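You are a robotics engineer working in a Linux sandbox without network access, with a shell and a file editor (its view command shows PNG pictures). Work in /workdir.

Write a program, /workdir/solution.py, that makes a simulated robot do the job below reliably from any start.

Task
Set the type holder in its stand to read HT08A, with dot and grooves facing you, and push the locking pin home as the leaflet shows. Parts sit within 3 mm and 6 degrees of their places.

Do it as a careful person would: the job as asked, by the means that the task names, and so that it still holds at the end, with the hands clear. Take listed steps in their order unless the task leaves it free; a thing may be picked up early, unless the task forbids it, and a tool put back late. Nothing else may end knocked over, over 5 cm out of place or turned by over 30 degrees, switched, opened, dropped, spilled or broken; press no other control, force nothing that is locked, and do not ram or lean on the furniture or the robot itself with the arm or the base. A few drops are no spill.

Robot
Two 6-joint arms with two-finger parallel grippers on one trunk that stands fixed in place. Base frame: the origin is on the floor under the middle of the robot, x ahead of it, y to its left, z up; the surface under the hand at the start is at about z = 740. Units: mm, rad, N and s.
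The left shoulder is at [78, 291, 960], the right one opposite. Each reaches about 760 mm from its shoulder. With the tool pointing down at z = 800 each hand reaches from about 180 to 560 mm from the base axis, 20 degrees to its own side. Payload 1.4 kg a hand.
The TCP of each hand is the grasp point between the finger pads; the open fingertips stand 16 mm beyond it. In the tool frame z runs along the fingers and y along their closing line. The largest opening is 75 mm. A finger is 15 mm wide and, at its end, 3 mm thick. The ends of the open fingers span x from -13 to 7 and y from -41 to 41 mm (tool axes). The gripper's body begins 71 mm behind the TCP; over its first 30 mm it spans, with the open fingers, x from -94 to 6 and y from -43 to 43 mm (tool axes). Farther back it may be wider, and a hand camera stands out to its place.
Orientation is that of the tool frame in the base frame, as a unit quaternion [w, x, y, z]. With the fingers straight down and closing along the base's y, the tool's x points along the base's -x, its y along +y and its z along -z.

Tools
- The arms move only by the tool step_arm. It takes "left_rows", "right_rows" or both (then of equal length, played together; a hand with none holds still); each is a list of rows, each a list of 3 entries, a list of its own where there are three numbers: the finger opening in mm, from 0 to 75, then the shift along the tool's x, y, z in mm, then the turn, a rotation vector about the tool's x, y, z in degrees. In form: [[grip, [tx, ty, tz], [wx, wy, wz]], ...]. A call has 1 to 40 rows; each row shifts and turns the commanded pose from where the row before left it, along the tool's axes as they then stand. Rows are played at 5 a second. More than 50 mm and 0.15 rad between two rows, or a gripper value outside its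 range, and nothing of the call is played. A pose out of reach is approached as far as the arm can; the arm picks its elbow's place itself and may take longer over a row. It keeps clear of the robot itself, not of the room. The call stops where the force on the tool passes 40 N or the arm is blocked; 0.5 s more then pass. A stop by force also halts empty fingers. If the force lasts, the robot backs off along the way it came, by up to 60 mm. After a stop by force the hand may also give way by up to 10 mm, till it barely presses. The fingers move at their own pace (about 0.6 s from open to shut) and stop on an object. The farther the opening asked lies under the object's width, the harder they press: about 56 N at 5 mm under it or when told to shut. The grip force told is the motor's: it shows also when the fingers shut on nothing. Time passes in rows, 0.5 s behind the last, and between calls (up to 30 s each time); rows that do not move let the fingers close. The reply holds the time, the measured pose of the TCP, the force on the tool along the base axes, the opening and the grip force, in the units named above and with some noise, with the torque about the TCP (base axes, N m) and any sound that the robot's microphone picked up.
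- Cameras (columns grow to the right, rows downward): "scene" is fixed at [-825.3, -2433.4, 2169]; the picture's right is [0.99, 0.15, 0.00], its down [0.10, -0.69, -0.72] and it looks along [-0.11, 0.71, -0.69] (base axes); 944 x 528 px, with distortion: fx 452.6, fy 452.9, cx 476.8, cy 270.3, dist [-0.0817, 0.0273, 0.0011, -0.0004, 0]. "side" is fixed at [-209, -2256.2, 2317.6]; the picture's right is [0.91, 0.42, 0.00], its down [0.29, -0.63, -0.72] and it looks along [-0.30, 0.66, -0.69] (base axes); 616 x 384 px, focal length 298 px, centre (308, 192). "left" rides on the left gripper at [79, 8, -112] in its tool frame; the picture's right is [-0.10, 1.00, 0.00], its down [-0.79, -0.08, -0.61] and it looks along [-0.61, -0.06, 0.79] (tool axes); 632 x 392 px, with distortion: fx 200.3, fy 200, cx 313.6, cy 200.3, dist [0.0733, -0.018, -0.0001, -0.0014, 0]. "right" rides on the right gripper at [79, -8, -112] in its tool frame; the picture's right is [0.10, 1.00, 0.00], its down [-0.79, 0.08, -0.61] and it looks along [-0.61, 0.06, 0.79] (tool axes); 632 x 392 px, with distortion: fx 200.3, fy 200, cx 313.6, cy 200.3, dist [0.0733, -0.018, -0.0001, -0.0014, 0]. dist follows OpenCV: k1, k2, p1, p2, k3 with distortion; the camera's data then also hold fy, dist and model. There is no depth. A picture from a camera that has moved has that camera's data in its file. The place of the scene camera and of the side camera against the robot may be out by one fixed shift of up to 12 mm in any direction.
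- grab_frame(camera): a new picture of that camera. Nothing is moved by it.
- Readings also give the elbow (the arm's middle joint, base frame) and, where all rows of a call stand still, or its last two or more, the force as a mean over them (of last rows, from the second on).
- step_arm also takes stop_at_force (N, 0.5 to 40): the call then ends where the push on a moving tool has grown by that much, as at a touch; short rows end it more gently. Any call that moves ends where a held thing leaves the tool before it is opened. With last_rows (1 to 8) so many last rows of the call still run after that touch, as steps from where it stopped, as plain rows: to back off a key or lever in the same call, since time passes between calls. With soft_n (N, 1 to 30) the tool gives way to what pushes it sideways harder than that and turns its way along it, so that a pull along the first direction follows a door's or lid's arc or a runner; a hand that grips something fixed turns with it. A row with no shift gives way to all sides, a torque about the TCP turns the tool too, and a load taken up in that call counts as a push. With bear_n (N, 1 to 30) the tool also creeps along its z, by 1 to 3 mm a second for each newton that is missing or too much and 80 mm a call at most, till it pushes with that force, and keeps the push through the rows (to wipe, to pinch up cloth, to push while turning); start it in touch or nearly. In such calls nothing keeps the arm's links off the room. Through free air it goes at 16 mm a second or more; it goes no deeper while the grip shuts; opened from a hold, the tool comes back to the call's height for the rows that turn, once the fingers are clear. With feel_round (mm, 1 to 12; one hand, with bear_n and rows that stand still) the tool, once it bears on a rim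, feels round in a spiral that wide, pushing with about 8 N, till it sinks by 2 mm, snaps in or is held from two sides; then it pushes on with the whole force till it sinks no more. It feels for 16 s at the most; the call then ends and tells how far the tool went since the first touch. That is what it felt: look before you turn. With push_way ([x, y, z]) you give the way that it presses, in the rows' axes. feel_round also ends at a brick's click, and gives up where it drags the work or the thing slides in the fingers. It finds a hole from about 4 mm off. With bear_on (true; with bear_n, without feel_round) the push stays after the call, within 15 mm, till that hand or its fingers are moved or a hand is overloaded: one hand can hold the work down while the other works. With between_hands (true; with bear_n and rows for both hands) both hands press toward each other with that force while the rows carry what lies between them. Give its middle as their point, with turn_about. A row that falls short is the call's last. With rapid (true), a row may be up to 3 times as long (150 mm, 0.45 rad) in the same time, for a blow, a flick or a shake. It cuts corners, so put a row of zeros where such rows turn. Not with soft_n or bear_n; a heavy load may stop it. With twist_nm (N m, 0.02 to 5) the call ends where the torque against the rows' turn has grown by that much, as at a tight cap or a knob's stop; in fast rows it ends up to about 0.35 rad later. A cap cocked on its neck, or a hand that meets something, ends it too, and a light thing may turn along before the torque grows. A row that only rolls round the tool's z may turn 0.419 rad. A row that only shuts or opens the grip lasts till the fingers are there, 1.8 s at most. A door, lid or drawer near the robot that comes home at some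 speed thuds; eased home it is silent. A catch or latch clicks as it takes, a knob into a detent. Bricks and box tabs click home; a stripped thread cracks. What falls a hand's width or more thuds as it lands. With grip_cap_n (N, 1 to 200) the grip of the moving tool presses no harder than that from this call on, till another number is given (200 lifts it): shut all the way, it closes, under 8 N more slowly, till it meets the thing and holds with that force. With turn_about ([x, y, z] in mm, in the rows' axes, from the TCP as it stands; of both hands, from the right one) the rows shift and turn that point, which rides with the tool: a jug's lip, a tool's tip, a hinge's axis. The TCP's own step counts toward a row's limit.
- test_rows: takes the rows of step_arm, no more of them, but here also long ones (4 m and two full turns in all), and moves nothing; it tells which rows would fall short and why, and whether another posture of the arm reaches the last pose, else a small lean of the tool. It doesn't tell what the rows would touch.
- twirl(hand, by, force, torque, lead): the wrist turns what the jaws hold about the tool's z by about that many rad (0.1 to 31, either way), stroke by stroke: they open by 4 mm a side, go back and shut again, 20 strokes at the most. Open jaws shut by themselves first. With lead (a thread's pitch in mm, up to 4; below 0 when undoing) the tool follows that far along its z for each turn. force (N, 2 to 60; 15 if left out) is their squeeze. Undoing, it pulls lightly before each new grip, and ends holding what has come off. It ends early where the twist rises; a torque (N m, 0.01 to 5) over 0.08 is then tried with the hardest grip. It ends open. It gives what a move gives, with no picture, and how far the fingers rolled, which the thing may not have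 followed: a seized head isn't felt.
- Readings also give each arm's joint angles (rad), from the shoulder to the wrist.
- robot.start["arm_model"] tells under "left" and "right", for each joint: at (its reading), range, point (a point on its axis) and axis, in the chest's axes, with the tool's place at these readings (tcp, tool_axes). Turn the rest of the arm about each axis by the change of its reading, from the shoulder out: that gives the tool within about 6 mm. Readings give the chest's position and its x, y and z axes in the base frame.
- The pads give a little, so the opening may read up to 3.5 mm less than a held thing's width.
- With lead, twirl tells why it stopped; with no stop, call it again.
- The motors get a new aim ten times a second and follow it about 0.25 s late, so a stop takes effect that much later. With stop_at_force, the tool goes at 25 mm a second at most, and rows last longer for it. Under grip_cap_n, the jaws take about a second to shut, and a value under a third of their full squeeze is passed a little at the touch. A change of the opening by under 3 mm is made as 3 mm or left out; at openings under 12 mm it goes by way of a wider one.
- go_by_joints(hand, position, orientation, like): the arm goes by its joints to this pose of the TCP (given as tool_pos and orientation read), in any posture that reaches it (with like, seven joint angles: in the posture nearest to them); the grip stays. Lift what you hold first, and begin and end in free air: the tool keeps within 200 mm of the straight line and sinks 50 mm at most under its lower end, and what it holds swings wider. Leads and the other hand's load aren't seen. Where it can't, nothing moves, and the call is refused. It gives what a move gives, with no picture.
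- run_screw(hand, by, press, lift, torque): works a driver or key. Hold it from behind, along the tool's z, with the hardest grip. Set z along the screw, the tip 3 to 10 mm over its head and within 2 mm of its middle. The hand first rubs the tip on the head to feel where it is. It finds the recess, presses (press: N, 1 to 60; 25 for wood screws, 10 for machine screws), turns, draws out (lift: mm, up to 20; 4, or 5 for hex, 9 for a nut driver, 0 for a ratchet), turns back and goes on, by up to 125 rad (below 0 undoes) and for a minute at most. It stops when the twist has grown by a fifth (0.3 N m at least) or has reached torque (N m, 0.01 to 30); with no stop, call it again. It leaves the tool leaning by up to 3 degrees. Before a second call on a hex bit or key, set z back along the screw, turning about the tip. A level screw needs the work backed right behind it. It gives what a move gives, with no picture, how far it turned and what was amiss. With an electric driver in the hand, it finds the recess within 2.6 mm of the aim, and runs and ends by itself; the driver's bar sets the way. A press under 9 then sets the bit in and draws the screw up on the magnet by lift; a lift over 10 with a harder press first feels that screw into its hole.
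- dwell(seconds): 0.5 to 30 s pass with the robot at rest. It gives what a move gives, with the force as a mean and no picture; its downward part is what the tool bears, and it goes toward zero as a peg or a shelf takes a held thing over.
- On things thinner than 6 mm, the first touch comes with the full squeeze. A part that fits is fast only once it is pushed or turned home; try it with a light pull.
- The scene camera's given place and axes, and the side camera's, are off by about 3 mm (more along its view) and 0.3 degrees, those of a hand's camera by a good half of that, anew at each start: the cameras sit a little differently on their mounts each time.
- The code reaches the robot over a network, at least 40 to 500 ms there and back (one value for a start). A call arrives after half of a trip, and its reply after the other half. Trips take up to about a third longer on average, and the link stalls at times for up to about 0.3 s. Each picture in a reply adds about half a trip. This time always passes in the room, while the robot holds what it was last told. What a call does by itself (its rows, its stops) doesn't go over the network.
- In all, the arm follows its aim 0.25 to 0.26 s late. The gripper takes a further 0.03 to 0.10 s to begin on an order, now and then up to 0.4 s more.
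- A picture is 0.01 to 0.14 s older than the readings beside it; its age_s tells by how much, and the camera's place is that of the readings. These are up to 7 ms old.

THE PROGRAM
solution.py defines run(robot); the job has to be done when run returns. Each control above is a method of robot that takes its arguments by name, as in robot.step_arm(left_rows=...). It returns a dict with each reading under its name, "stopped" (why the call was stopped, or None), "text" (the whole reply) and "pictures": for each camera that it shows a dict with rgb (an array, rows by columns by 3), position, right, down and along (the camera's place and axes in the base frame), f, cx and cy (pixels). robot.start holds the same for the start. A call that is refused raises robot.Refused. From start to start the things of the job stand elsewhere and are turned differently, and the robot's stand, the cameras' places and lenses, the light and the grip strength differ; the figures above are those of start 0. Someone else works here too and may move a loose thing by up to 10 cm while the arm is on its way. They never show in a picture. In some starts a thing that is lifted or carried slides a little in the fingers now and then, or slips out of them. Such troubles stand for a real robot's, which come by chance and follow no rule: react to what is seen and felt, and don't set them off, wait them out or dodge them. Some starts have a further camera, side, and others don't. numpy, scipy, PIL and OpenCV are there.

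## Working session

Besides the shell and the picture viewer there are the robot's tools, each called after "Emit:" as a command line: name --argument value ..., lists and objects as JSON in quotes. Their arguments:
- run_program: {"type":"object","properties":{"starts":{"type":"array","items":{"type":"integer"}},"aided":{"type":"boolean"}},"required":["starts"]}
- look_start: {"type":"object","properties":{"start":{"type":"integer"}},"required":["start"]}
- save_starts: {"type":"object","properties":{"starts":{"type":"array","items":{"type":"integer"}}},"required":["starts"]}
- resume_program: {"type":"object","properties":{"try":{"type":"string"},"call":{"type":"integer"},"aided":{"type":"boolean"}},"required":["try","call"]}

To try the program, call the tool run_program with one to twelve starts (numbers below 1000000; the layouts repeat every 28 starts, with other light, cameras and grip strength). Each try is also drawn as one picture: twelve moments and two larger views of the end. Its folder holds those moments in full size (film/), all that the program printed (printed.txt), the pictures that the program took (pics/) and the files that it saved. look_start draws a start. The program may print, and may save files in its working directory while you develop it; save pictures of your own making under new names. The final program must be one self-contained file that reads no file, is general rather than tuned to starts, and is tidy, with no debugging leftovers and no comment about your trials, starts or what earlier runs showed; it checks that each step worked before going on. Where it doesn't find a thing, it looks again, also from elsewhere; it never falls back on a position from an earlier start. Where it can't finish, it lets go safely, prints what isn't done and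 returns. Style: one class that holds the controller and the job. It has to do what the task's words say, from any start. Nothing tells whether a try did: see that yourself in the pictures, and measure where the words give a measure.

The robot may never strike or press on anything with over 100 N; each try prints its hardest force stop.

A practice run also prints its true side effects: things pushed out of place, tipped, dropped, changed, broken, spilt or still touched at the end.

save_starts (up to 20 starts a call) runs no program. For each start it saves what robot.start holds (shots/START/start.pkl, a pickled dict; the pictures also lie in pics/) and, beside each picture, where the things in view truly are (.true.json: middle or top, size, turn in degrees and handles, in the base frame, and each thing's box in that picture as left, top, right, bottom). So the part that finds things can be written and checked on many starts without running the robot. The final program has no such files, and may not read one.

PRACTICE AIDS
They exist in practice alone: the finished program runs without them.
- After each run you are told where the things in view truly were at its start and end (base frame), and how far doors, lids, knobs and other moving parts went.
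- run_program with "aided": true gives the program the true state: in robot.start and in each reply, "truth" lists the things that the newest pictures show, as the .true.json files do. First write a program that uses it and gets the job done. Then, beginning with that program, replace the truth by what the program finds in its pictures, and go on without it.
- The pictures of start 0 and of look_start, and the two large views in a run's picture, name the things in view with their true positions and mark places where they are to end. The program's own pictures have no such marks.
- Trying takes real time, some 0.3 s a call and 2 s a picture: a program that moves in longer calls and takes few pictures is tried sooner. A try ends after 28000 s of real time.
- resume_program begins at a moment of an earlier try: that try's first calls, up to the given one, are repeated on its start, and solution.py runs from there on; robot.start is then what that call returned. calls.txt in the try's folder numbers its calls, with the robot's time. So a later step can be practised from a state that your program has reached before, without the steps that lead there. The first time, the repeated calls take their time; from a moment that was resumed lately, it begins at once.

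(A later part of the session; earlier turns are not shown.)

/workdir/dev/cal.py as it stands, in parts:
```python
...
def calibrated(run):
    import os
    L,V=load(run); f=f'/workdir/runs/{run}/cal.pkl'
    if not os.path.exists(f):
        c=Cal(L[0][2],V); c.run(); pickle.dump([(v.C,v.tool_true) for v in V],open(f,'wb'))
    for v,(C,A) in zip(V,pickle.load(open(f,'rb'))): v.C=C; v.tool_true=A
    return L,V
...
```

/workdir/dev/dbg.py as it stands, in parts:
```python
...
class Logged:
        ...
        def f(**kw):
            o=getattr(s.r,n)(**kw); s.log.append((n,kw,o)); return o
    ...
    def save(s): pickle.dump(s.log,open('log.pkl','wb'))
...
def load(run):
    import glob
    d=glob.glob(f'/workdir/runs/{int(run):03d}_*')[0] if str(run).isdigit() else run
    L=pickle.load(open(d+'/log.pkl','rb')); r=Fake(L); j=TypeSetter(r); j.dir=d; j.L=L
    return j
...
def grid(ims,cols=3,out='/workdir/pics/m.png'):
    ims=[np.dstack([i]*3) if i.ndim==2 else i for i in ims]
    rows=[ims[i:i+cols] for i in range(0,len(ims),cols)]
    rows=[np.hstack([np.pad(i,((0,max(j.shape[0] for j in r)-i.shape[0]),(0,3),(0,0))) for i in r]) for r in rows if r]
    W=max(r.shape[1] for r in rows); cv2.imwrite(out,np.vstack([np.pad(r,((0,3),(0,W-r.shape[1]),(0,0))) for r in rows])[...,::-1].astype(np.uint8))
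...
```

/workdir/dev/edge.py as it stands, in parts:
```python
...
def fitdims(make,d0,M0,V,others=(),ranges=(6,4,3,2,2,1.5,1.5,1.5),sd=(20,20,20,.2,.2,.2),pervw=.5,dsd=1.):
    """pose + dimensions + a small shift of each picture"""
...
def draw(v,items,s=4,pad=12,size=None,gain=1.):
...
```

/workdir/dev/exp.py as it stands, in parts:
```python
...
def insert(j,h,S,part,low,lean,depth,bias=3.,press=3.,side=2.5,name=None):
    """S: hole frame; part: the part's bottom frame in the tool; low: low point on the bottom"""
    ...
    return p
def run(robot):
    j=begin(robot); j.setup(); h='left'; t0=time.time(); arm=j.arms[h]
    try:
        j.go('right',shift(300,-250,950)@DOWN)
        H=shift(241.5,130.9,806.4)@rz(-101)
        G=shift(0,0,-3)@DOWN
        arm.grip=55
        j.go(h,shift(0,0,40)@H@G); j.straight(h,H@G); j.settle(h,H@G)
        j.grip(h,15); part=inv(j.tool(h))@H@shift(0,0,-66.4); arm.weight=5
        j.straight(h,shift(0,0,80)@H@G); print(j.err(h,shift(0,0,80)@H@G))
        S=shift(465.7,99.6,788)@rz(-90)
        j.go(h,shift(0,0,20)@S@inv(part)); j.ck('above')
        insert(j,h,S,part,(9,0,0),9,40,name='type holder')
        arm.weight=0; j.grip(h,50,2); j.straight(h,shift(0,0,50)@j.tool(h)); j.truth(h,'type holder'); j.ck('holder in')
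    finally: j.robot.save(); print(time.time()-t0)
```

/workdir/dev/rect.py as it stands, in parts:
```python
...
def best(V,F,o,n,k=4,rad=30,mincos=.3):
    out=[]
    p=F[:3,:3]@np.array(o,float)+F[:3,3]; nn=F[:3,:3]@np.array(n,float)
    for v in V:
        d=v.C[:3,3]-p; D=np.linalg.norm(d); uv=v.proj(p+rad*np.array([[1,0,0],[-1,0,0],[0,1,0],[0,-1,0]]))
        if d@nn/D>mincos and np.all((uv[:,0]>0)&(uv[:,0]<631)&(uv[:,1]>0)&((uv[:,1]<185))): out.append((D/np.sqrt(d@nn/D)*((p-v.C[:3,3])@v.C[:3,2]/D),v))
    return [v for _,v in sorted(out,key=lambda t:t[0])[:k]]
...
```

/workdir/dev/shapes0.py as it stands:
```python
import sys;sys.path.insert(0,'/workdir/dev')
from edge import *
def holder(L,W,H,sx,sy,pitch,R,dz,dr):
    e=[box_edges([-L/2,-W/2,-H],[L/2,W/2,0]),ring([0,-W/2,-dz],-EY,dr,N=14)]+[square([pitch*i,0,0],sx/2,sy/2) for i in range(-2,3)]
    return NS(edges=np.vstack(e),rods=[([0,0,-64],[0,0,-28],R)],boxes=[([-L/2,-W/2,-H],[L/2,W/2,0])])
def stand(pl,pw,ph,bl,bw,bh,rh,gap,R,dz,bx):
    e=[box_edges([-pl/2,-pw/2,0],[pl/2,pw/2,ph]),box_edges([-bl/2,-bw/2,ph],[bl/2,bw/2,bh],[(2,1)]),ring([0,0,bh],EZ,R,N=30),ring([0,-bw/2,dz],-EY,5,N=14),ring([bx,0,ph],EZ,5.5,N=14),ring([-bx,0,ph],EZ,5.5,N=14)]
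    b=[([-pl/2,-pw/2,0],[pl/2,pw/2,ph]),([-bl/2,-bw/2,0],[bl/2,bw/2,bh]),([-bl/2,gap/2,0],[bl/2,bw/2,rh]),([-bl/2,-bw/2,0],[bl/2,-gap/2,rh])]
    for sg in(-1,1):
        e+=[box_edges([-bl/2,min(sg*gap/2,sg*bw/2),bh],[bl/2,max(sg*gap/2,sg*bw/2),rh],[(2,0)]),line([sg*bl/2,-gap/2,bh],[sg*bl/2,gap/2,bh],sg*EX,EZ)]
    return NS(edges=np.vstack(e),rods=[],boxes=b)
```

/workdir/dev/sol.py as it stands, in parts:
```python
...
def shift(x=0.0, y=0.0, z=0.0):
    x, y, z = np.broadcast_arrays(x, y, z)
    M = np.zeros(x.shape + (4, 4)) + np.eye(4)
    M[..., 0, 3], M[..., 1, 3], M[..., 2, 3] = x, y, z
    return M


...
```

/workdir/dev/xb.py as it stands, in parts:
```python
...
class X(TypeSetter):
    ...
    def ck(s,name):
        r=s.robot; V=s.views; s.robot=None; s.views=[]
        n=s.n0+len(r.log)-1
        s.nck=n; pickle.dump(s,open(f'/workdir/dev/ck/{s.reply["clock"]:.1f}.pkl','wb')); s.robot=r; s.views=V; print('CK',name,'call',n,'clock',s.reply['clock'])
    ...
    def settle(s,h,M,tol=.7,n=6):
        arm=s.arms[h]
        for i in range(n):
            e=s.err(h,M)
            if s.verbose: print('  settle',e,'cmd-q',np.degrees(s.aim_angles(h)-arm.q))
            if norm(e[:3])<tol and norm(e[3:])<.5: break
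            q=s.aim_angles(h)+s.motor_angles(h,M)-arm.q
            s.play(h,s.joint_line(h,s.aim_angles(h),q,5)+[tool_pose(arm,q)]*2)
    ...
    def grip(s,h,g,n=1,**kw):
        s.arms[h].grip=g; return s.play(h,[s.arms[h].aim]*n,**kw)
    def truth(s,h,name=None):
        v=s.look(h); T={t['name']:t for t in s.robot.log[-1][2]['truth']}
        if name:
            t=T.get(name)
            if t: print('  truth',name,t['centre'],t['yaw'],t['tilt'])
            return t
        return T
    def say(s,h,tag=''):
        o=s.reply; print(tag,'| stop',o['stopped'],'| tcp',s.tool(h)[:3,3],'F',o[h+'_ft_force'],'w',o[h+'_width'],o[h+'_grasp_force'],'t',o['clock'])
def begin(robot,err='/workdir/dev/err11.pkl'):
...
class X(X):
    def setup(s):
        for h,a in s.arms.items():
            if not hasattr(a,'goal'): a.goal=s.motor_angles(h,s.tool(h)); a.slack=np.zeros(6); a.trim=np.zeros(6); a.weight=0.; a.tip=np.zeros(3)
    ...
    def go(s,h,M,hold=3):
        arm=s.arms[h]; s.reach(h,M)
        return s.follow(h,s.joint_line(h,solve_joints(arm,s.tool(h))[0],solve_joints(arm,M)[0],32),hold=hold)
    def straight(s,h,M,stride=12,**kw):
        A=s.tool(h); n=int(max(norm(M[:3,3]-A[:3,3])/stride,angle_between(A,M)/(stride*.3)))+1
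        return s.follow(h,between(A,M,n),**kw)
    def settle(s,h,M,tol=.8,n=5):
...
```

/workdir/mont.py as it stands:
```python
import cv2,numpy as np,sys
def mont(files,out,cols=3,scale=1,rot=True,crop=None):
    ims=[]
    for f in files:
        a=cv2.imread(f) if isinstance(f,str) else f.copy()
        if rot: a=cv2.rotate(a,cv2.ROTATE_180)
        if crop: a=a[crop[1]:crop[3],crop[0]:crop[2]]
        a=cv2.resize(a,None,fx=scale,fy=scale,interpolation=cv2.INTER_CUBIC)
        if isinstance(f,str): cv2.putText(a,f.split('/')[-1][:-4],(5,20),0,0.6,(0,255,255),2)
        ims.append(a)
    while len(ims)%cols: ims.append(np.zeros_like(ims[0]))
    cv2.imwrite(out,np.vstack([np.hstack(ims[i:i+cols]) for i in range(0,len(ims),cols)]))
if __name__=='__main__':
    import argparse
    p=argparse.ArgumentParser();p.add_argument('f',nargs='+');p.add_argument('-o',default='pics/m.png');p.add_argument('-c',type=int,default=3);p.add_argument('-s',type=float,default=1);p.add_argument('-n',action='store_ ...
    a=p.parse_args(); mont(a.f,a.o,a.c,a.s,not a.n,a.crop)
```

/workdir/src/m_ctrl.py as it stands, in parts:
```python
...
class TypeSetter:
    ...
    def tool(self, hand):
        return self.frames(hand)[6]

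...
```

Emit:
run_program --starts '[11]' --aided true

```text
start 11: the program ran to its end; ended at 37 s after 22 calls; force stops 0; side effects: none; picture: runs/014_start11/film.png
truly, at the start (base frame, mm): type holder middle [246.0, 131.0, 773.0], turned -101.0 degrees; figure eight type middle [392.0, 35.0, 761.0], turned 123.0 degrees; letter a type middle [576.0, 87.0, 761.0], turned 143.0 degrees; letter h type middle [309.0, 288.0, 761.0], turned 126.0 degrees; figure zero type middle [441.0, 230.0, 761.0], turned -141.0 degrees; letter t type middle [549.0, 4.0, 761.0], turned -138.0 degrees; locking pin middle [281.0, -115.0, 745.0], turned -4.0 degrees; pin rest middle [350.0, -45.0, 752.0], turned -90.0 degrees; letter v type middle [317.0, 219.0, 767.0], turned -90.0 degrees; letter x type middle [317.0, 127.0, 767.0], turned -90.0 degrees; letter m type middle [363.0, 173.0, 767.0], turned -90.0 degrees; medium collet middle [315.0, -215.0, 760.0], turned -90.0 degrees; type block middle [340.0, 150.0, 748.0], turned -90.0 degrees; chuck body middle [405.0, -218.0, 779.0], turned -90.0 degrees; small collet middle [315.0, -280.0, 760.0], turned -90.0 degrees; chuck body middle [475.0, -218.0, 779.0], turned -90.0 degrees
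truly, at the end (base frame, mm): type holder middle [470.0, 100.0, 784.0], turned -90.0 degrees; figure eight type middle [392.0, 35.0, 761.0], turned 123.0 degrees; letter a type middle [576.0, 87.0, 761.0], turned 143.0 degrees; figure zero type middle [441.0, 230.0, 761.0], turned -141.0 degrees; letter t type middle [549.0, 4.0, 761.0], turned -138.0 degrees; locking pin middle [281.0, -115.0, 745.0], turned -4.0 degrees; letter m type middle [363.0, 173.0, 767.0], turned -90.0 degrees; type block middle [340.0, 150.0, 748.0], turned -90.0 degrees; letter x type middle [317.0, 127.0, 767.0], turned -90.0 degrees; holder block middle [500.0, 250.0, 759.0], turned -90.0 degrees; small collet middle [315.0, -280.0, 760.0], turned -90.0 degrees; medium collet middle [315.0, -215.0, 760.0], turned -90.0 degrees; chuck body middle [405.0, -218.0, 779.0], turned -90.0 degrees; letter v type middle [317.0, 219.0, 767.0], turned -90.0 degrees; large collet middle [315.0, -345.0, 760.0], turned -90.0 degrees; pin rest middle [350.0, -45.0, 752.0], turned -90.0 degrees
  settle [-1.17 -0.07 -0.7   0.19  0.27 -0.06] trim [0. 0. 0. 0. 0. 0.]
  settle [-0.62  0.48 -0.41  0.01  0.13 -0.4 ] trim [ 0.08 -0.12  0.04 -0.07 -0.04  0.04]
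  settle [ 0.55  0.96 -0.21  0.01  0.14 -0.07] trim [ 0.09 -0.1  -0.05 -0.04 -0.09 -0.14]
  settle [ 2.06 -1.69  0.55 -0.3  -0.27  0.07] trim [-0.05 -0.12 -0.06 -0.06 -0.14 -0.32]
  settle [-1.08  0.51 -0.1   0.16 -0.06  0.23] trim [-0.1  -0.14  0.09  0.03 -0.13 -0.33]
[ 1.71 -1.62  1.6  -0.82 -0.24  0.1 ]
CK above call 11 clock 20.0
  settle [ 1.04 -1.52  0.73 -0.95 -0.19  0.16] trim [-0.01 -0.11  0.01  0.04 -0.05 -0.14]
  settle [-0.21 -1.64  0.88 -0.29 -0.02 -0.08] trim [-0.09  0.09 -0.15  0.36 -0.39 -0.16]
  settle [-0.31 -0.05  0.2  -0.13  0.12  0.09] trim [-0.04  0.11 -0.05  0.34 -0.5  -0.16]
    hover low [-2.8  -0.45  4.2 ] rot [-0.12  8.87  0.07] [0.1, 0.3, -2.8]
    down low [-3.   -0.23 -7.39] rot [0.06 9.17 0.24] [5.0, -3.2, -4.1]
    slid low [-0.45 -0.02 -6.54] rot [ 0.05  9.68 -0.01] [6.5, -2.1, -3.1]
    upright low [ 0.24  0.12 -8.47] rot [0.19 0.46 0.04] [6.8, -3.5, -5.0]
    in low [ -0.98  -0.41 -39.85] rot [ 0.18  0.3  -0.12] [0.1, -0.3, 3.2]
  truth type holder [470.0, 100.0, 784.0] -90.0 0
  truth type holder [470.0, 100.0, 784.0] -90.0 0
CK holder in call 22 clock 37.2
18.866191864013672
```

```bash
cd /workdir; python3 - <<'EOF'
s=open('dev/exp.py').read()
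s=s[:s.index('def run(robot)')]
open('dev/xi.py','w').write(s)
open('dev/exp.py','w').write('''from xi import *
def run(robot):
    j=begin(robot); j.setup(); h='left'; t0=time.time(); arm=j.arms[h]; j.verbose=False
    try:
        arm.trim[:]=0
        P=shift(441-4.4,230,740)@rz(-141)
        G=shift(0,0,43-1)@rz(90)@ry(-25)@DOWN
        arm.grip=45
        j.go(h,shift(0,0,100)@P@G); j.straight(h,shift(0,0,20)@P@G); j.settle(h,shift(0,0,20)@P@G); j.truth(h,'figure zero type')
        j.straight(h,P@G); j.settle(h,P@G,1.2)
        j.grip(h,5); part=inv(j.tool(h))@P; print(part); j.say(h); arm.weight=.6
        j.straight(h,shift(0,0,110)@P@G); j.truth(h,'figure zero type')
        S=shift(465.7,99.6,817)@rz(-90)
        j.go(h,shift(0,0,25)@S@inv(part));j.settle(h,shift(0,0,25)@S@inv(part)); print((j.tool(h)@part)[:3,3]+[0,0,21.5]); j.truth(h,'figure zero type'); j.ck('type above')
        for off in ((0,0),(1.5,1.5),(-1.5,1.5),(-1.5,-1.5),(1.5,-1.5)):
            print('offset',off)
            p=insert(j,h,S@shift(*off),part,(7,7,0),9,9,bias=4.5,press=2,side=2.5,name='figure zero type')
            j.straight(h,shift(0,0,14)@j.tool(h),5)
    finally: j.robot.save(); print(time.time()-t0)
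''')
EOF
```

```text
(no output)
```

Emit:
resume_program --try "014_start11" --call 22 --aided true

```text
start 11: the program crashed; ended at 37 s after 0 calls; force stops 0; side effects: none; picture: runs/015_start11/film.png
truly, at the start (base frame, mm): type holder middle [246.0, 131.0, 773.0], turned -101.0 degrees; figure eight type middle [392.0, 35.0, 761.0], turned 123.0 degrees; letter a type middle [576.0, 87.0, 761.0], turned 143.0 degrees; letter h type middle [309.0, 288.0, 761.0], turned 126.0 degrees; figure zero type middle [441.0, 230.0, 761.0], turned -141.0 degrees; letter t type middle [549.0, 4.0, 761.0], turned -138.0 degrees; locking pin middle [281.0, -115.0, 745.0], turned -4.0 degrees; pin rest middle [350.0, -45.0, 752.0], turned -90.0 degrees; letter v type middle [317.0, 219.0, 767.0], turned -90.0 degrees; letter x type middle [317.0, 127.0, 767.0], turned -90.0 degrees; letter m type middle [363.0, 173.0, 767.0], turned -90.0 degrees; medium collet middle [315.0, -215.0, 760.0], turned -90.0 degrees; type block middle [340.0, 150.0, 748.0], turned -90.0 degrees; chuck body middle [405.0, -218.0, 779.0], turned -90.0 degrees; small collet middle [315.0, -280.0, 760.0], turned -90.0 degrees; chuck body middle [475.0, -218.0, 779.0], turned -90.0 degrees
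truly, at the end (base frame, mm): type holder middle [470.0, 100.0, 784.0], turned -90.0 degrees; figure eight type middle [392.0, 35.0, 761.0], turned 123.0 degrees; letter a type middle [576.0, 87.0, 761.0], turned 143.0 degrees; figure zero type middle [441.0, 230.0, 761.0], turned -141.0 degrees; letter t type middle [549.0, 4.0, 761.0], turned -138.0 degrees; locking pin middle [281.0, -115.0, 745.0], turned -4.0 degrees; letter m type middle [363.0, 173.0, 767.0], turned -90.0 degrees; type block middle [340.0, 150.0, 748.0], turned -90.0 degrees; letter x type middle [317.0, 127.0, 767.0], turned -90.0 degrees; holder block middle [500.0, 250.0, 759.0], turned -90.0 degrees; small collet middle [315.0, -280.0, 760.0], turned -90.0 degrees; medium collet middle [315.0, -215.0, 760.0], turned -90.0 degrees; chuck body middle [405.0, -218.0, 779.0], turned -90.0 degrees; letter v type middle [317.0, 219.0, 767.0], turned -90.0 degrees; large collet middle [315.0, -345.0, 760.0], turned -90.0 degrees; pin rest middle [350.0, -45.0, 752.0], turned -90.0 degrees
Traceback (most recent call last):
  File "/workdir/dev/exp.py", line 3, in run
    j=begin(robot); j.setup(); h='left'; t0=time.time(); arm=j.arms[h]; j.verbose=False
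  File "/workdir/dev/xb.py", line 41, in begin
    j=pickle.load(open(f'/workdir/dev/ck/{robot.start["clock"]:.1f}.pkl','rb')); j.robot=r; j.n0=j.nck; j.resumed=True
                  ~~~~^^^^^^^^^^^^^^^^^^^^^^^^^^^^^^^^^^^^^^^^^^^^^^^^^^^^^^^^
FileNotFoundError: [Errno 2] No such file or directory: '/workdir/dev/ck/37.3.pkl'
```

```bash
cd /workdir; python3 - <<'EOF'
s=open('dev/xb.py').read()
s=s.replace("""j=pickle.load(open(f'/workdir/dev/ck/{robot.start["clock"]:.1f}.pkl','rb'));""","""f=max((f for f in glob.glob('/workdir/dev/ck/*.pkl') if -.2<robot.start['clock']-float(f.split('/')[-1][:-4])<1.5),key=os.path.getmtime); print(f,list(robot.start)); j=pickle.load(open(f,'rb'));""")
open('dev/xb.py','w').write(s)
EOF
```

```text
(no output)
```

Emit:
resume_program --try "014_start11" --call 22 --aided true

```text
start 11: the program ran to its end; ended at 125 s after 60 calls; force stops 0; side effects: type zero is still touched; picture: runs/016_start11/film.png
truly, at the start (base frame, mm): type holder middle [246.0, 131.0, 773.0], turned -101.0 degrees; figure eight type middle [392.0, 35.0, 761.0], turned 123.0 degrees; letter a type middle [576.0, 87.0, 761.0], turned 143.0 degrees; letter h type middle [309.0, 288.0, 761.0], turned 126.0 degrees; figure zero type middle [441.0, 230.0, 761.0], turned -141.0 degrees; letter t type middle [549.0, 4.0, 761.0], turned -138.0 degrees; locking pin middle [281.0, -115.0, 745.0], turned -4.0 degrees; pin rest middle [350.0, -45.0, 752.0], turned -90.0 degrees; letter v type middle [317.0, 219.0, 767.0], turned -90.0 degrees; letter x type middle [317.0, 127.0, 767.0], turned -90.0 degrees; letter m type middle [363.0, 173.0, 767.0], turned -90.0 degrees; medium collet middle [315.0, -215.0, 760.0],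 turned -90.0 degrees; type block middle [340.0, 150.0, 748.0], turned -90.0 degrees; chuck body middle [405.0, -218.0, 779.0], turned -90.0 degrees; small collet middle [315.0, -280.0, 760.0], turned -90.0 degrees; chuck body middle [475.0, -218.0, 779.0], turned -90.0 degrees
truly, at the end (base frame, mm): type holder middle [470.0, 100.0, 784.0], turned -90.0 degrees; figure eight type middle [392.0, 35.0, 761.0], turned 123.0 degrees; letter a type middle [576.0, 87.0, 761.0], turned 143.0 degrees; letter h type middle [309.0, 288.0, 761.0], turned 126.0 degrees; figure zero type middle [470.0, 102.0, 849.0], turned -91.0 degrees; letter t type middle [549.0, 4.0, 761.0], turned -138.0 degrees; locking pin middle [281.0, -115.0, 745.0], turned -4.0 degrees; letter m type middle [363.0, 173.0, 767.0], turned -90.0 degrees; holder block middle [500.0, 250.0, 759.0], turned -90.0 degrees; type block middle [340.0, 150.0, 748.0], turned -90.0 degrees; letter x type middle [317.0, 127.0, 767.0], turned -90.0 degrees; small collet middle [315.0, -280.0, 760.0], turned -90.0 degrees; medium collet middle [315.0, -215.0, 760.0], turned -90.0 degrees; chuck body middle [405.0, -218.0, 779.0], turned -90.0 degrees; large collet middle [315.0, -345.0, 760.0], turned -90.0 degrees; letter v type middle [317.0, 219.0, 767.0], turned -90.0 degrees
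 | stop None | tcp [442.34 229.56 778.82] F [-0.5, 2.2, 14.5] w 12.9 50.9 t 53.0
  truth figure zero type [452.0, 228.0, 870.0] -142.0 2
[466.37 100.06 863.33]
  truth figure zero type [470.0, 103.0, 861.0] -91.0 1
CK type above call 44 clock 64.0
offset (0, 0)
    hover low [-2.98 -2.77  4.61] rot [-6.48  6.25 -0.44] [-4.4, 3.2, -1.0]
    down low [-4.53 -4.28 -0.42] rot [-6.66  7.   -0.46] [2.4, -2.0, 9.3]
    slid low [-0.39  0.13 -0.25] rot [-6.57  6.94 -0.33] [-6.1, 4.0, 3.3]
    upright low [-1.78 -0.12  0.55] rot [0.26 0.8  0.03] [0.3, -0.6, 10.4]
    in low [-2.01  0.21 -0.98] rot [ 0.45  0.14 -0.23] [-3.3, 0.4, 20.8]
  truth figure zero type [471.0, 104.0, 838.0] -91.0 1
offset (1.5, 1.5)
    hover low [-3.88 -3.79  4.19] rot [-6.54  6.46 -0.35] [4.6, -4.2, -1.5]
    down low [-4.72 -4.69 -0.63] rot [-6.45  6.63 -0.67] [-1.9, -0.6, 7.0]
    slid low [-1.48 -0.72 -0.63] rot [-6.82  6.63 -0.74] [0.8, -1.7, 9.6]
    upright low [-2.42 -1.42  0.57] rot [ 0.34  0.47 -0.63] [-0.7, -0.7, 10.4]
    in low [-2.96 -1.06 -1.38] rot [ 0.58  0.08 -0.48] [-3.7, 1.5, 19.7]
  truth figure zero type [471.0, 104.0, 838.0] -91.0 1
offset (-1.5, 1.5)
    hover low [-3.52 -3.27  4.51] rot [-6.39  6.04 -0.58] [-5.1, 3.8, -1.0]
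    down low [-4.96 -4.68 -0.33] rot [-6.45  6.76 -0.48] [2.5, -2.6, 9.6]
    slid low [-0.65 -0.38 -0.06] rot [-6.47  6.88 -0.69] [2.7, -0.9, 8.2]
    upright low [-1.98 -0.76  0.73] rot [ 0.72  0.81 -0.08] [0.3, 0.0, 10.2]
    in low [-2.79 -0.9  -1.49] rot [ 0.22  0.16 -0.34] [-4.3, 0.6, 20.4]
  truth figure zero type [472.0, 107.0, 838.0] -91.0 1
offset (-1.5, -1.5)
    hover low [-3.64 -3.49  4.41] rot [-6.14  6.04 -0.58] [-5.3, 4.4, -1.1]
    down low [-4.49 -4.2  -0.33] rot [-6.22  6.95 -0.43] [1.4, -2.1, 9.7]
    slid low [ 0.73  2.24 -0.48] rot [-5.88  6.59 -0.36] [-4.8, 3.3, 4.3]
    upright low [-0.22  2.39  0.66] rot [ 0.47  0.57 -0.02] [-0.4, -1.1, 10.0]
    in low [-0.89  2.1  -1.43] rot [ 0.23  0.44 -0.52] [-6.3, 0.7, 19.6]
  truth figure zero type [471.0, 105.0, 838.0] -91.0 1
offset (1.5, -1.5)
    hover low [-2.48 -3.51  4.53] rot [-6.38  5.93 -0.6 ] [-4.7, 4.1, -0.7]
    down low [-4.43 -5.39 -0.68] rot [-6.67  6.55 -0.53] [0.9, -1.0, 7.9]
    slid low [ 1.49  2.07 -0.59] rot [-5.88  6.62 -0.47] [-0.8, 0.9, 3.7]
    upright low [0.17 1.96 0.74] rot [0.63 0.8  0.03] [0.2, -1.2, 10.1]
    in low [-0.34  1.93 -1.11] rot [ 0.35  0.31 -0.43] [-6.5, 1.7, 18.3]
  truth figure zero type [471.0, 101.0, 838.0] -91.0 1
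40.456108808517456
```

```bash
cd /workdir; head -12 runs/016_start11/printed.txt; P=runs/016_start11/pics; python3 mont.py $(ls $P/*left.png | tail -8 | head -4) -c 2 -s 2.5 -n --crop 130 0 500 260
```

```text
/workdir/dev/ck/37.2.pkl ['stopped', 'text', 'clock', 'left_tool_pos', 'left_orientation', 'left_ft_force', 'left_torque', 'left_width', 'left_grasp_force', 'left_joint angles', 'left_elbow', 'right_tool_pos', 'right_orientation', 'right_ft_force', 'right_torque', 'right_width', 'right_grasp_force', 'right_joint angles', 'right_elbow', 'chest position', 'chest axes', 'taken', 'truth', 'pictures', 'arm_model']
  truth figure zero type [441.0, 230.0, 761.0] -141.0 0
[[-0.01 -0.9  -0.43 20.37]
 [-1.    0.01  0.01 -4.79]
 [-0.01  0.43 -0.9  33.2 ]
 [ 0.    0.    0.    1.  ]]
 | stop None | tcp [442.34 229.56 778.82] F [-0.5, 2.2, 14.5] w 12.9 50.9 t 53.0
  truth figure zero type [452.0, 228.0, 870.0] -142.0 2
[466.37 100.06 863.33]
  truth figure zero type [470.0, 103.0, 861.0] -91.0 1
CK type above call 44 clock 64.0
offset (0, 0)
```

View /workdir/pics/m.png

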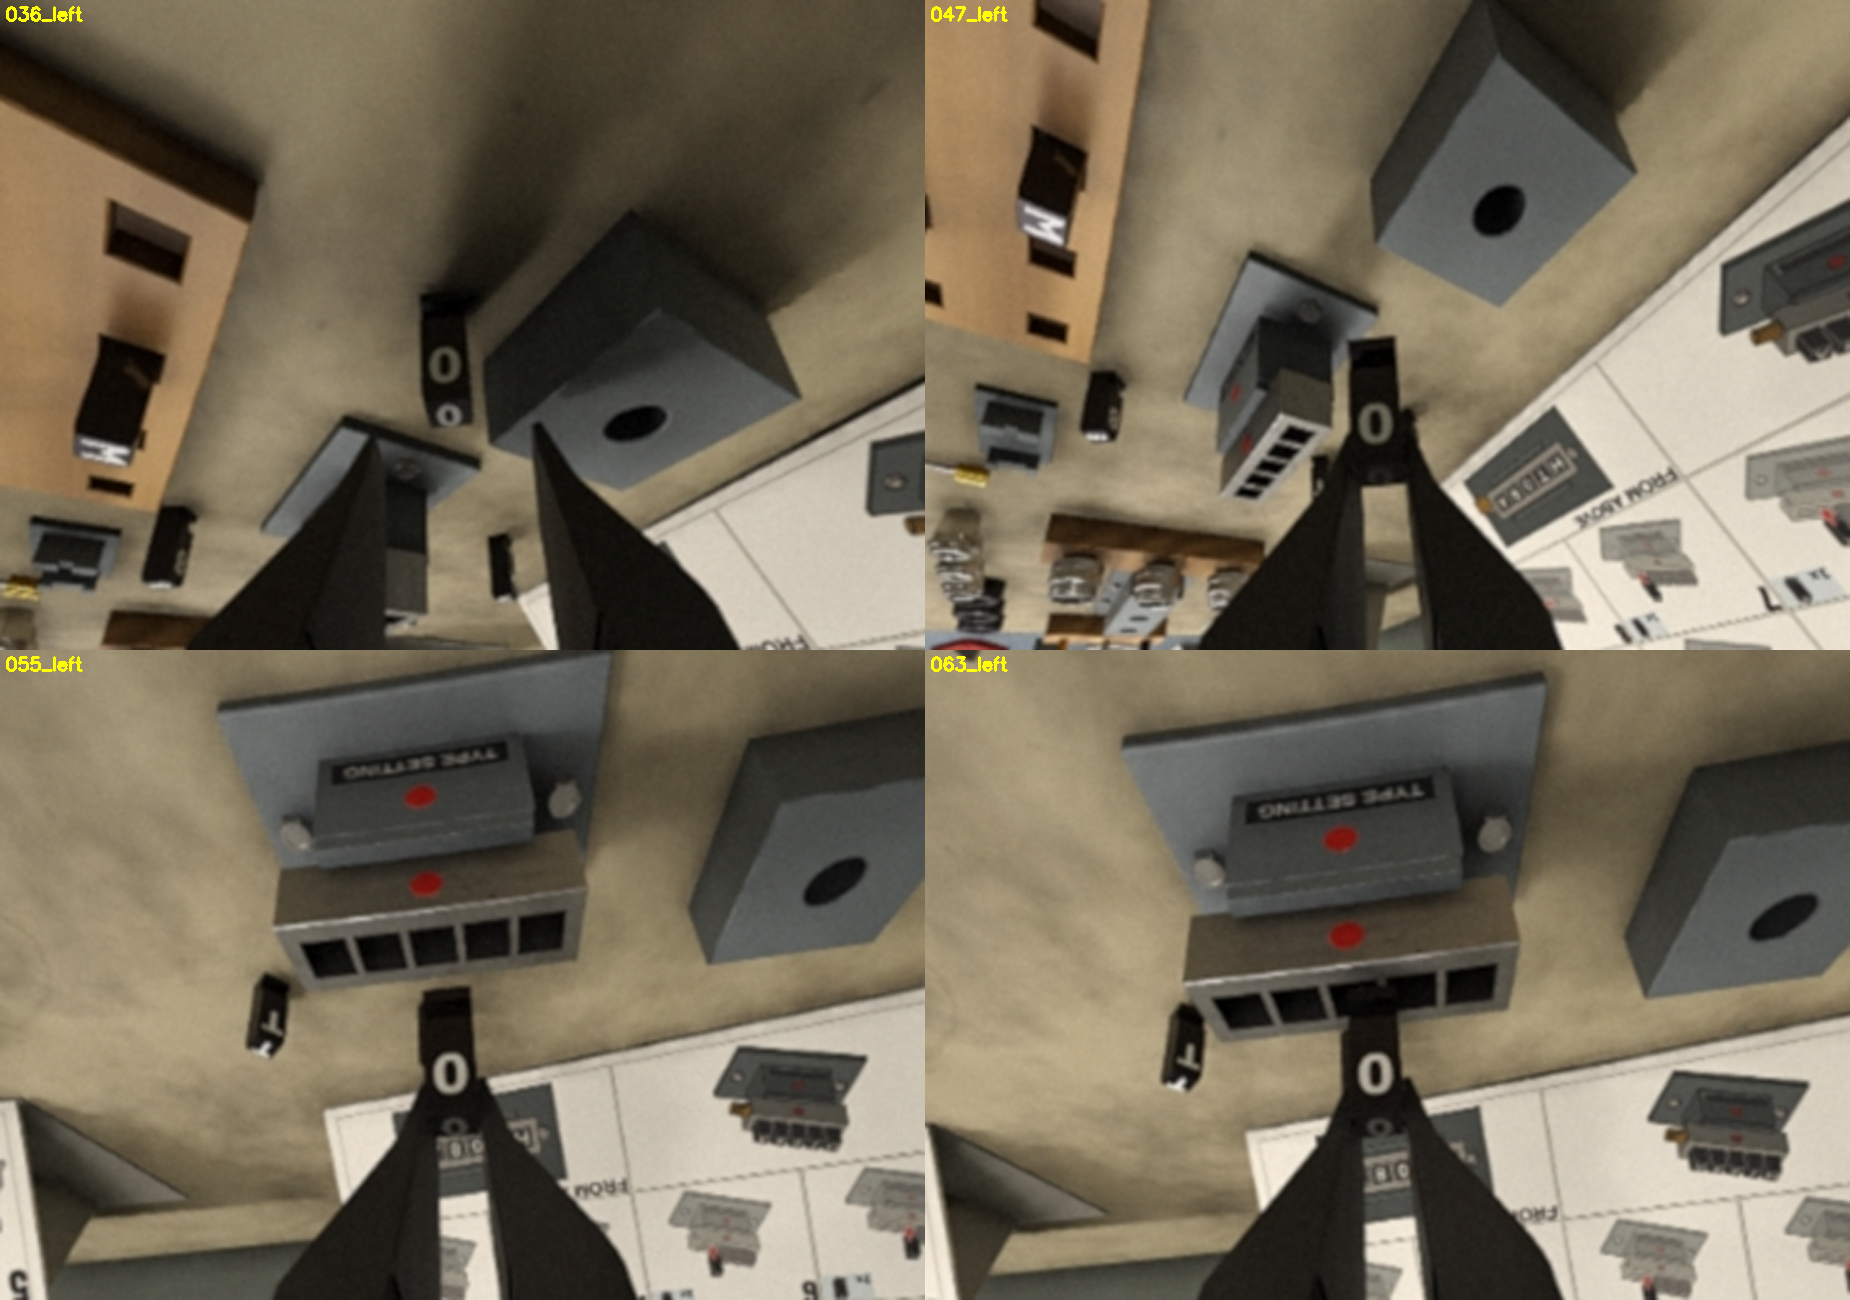

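```bash
cd /workdir; cat > dev/tmp1.py <<'EOF'
import sys;sys.path.insert(0,'/workdir/dev')
from shapes0 import *
ims=[]
for run,seed in (('010_start11',(465.7,99.6)),('005_start2',(476,105))):
    L,V=calibrated(run)
    M=T(Rz(-90),[*seed,740]); W=best(V,M,[0,0,45],[0,0,1],14,30,.3)
    d=dict(pl=122,pw=73,ph=8,bl=68,bw=43,bh=49,rh=53,gap=28.6,R=9.5,dz=35,bx=50)
    for it in range(2):
        sh,M=fitdims(stand,d,M,W,dsd=2.,sd=(20,20,.3,.002,.002,.1))
    ims.append([draw(v,[(sh,M)],size=460) for v in W[:4]])
grid(ims)
EOF
python3 dev/tmp1.py
```

```text
n 4007 mad 0.25 {'pl': 123.04, 'pw': 72.74, 'ph': 6.73, 'bl': 67.72, 'bw': 43.0, 'bh': 48.25, 'rh': 52.51, 'gap': 27.68, 'R': 9.53, 'dz': 35.01, 'bx': 49.97}
[465.49  99.64 739.97] [  0.04   0.12 -90.1 ]
n 3973 mad 0.25 {'pl': 123.01, 'pw': 72.67, 'ph': 6.78, 'bl': 67.69, 'bw': 43.0, 'bh': 48.29, 'rh': 52.33, 'gap': 27.96, 'R': 9.52, 'dz': 35.13, 'bx': 49.96}
[465.42  99.66 739.99] [  0.08   0.14 -90.08]
n 5581 mad 0.24 {'pl': 122.59, 'pw': 72.48, 'ph': 7.02, 'bl': 67.62, 'bw': 43.0, 'bh': 48.33, 'rh': 48.65, 'gap': 28.32, 'R': 9.61, 'dz': 35.09, 'bx': 49.62}
[478.64 106.9  740.06] [  0.19   0.17 -89.2 ]
n 6064 mad 0.26 {'pl': 122.91, 'pw': 73.01, 'ph': 7.01, 'bl': 67.79, 'bw': 43.0, 'bh': 48.03, 'rh': 52.73, 'gap': 27.65, 'R': 9.69, 'dz': 34.47, 'bx': 49.97}
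[479.2  106.9  739.67] [ -0.04   0.27 -89.2 ]
```

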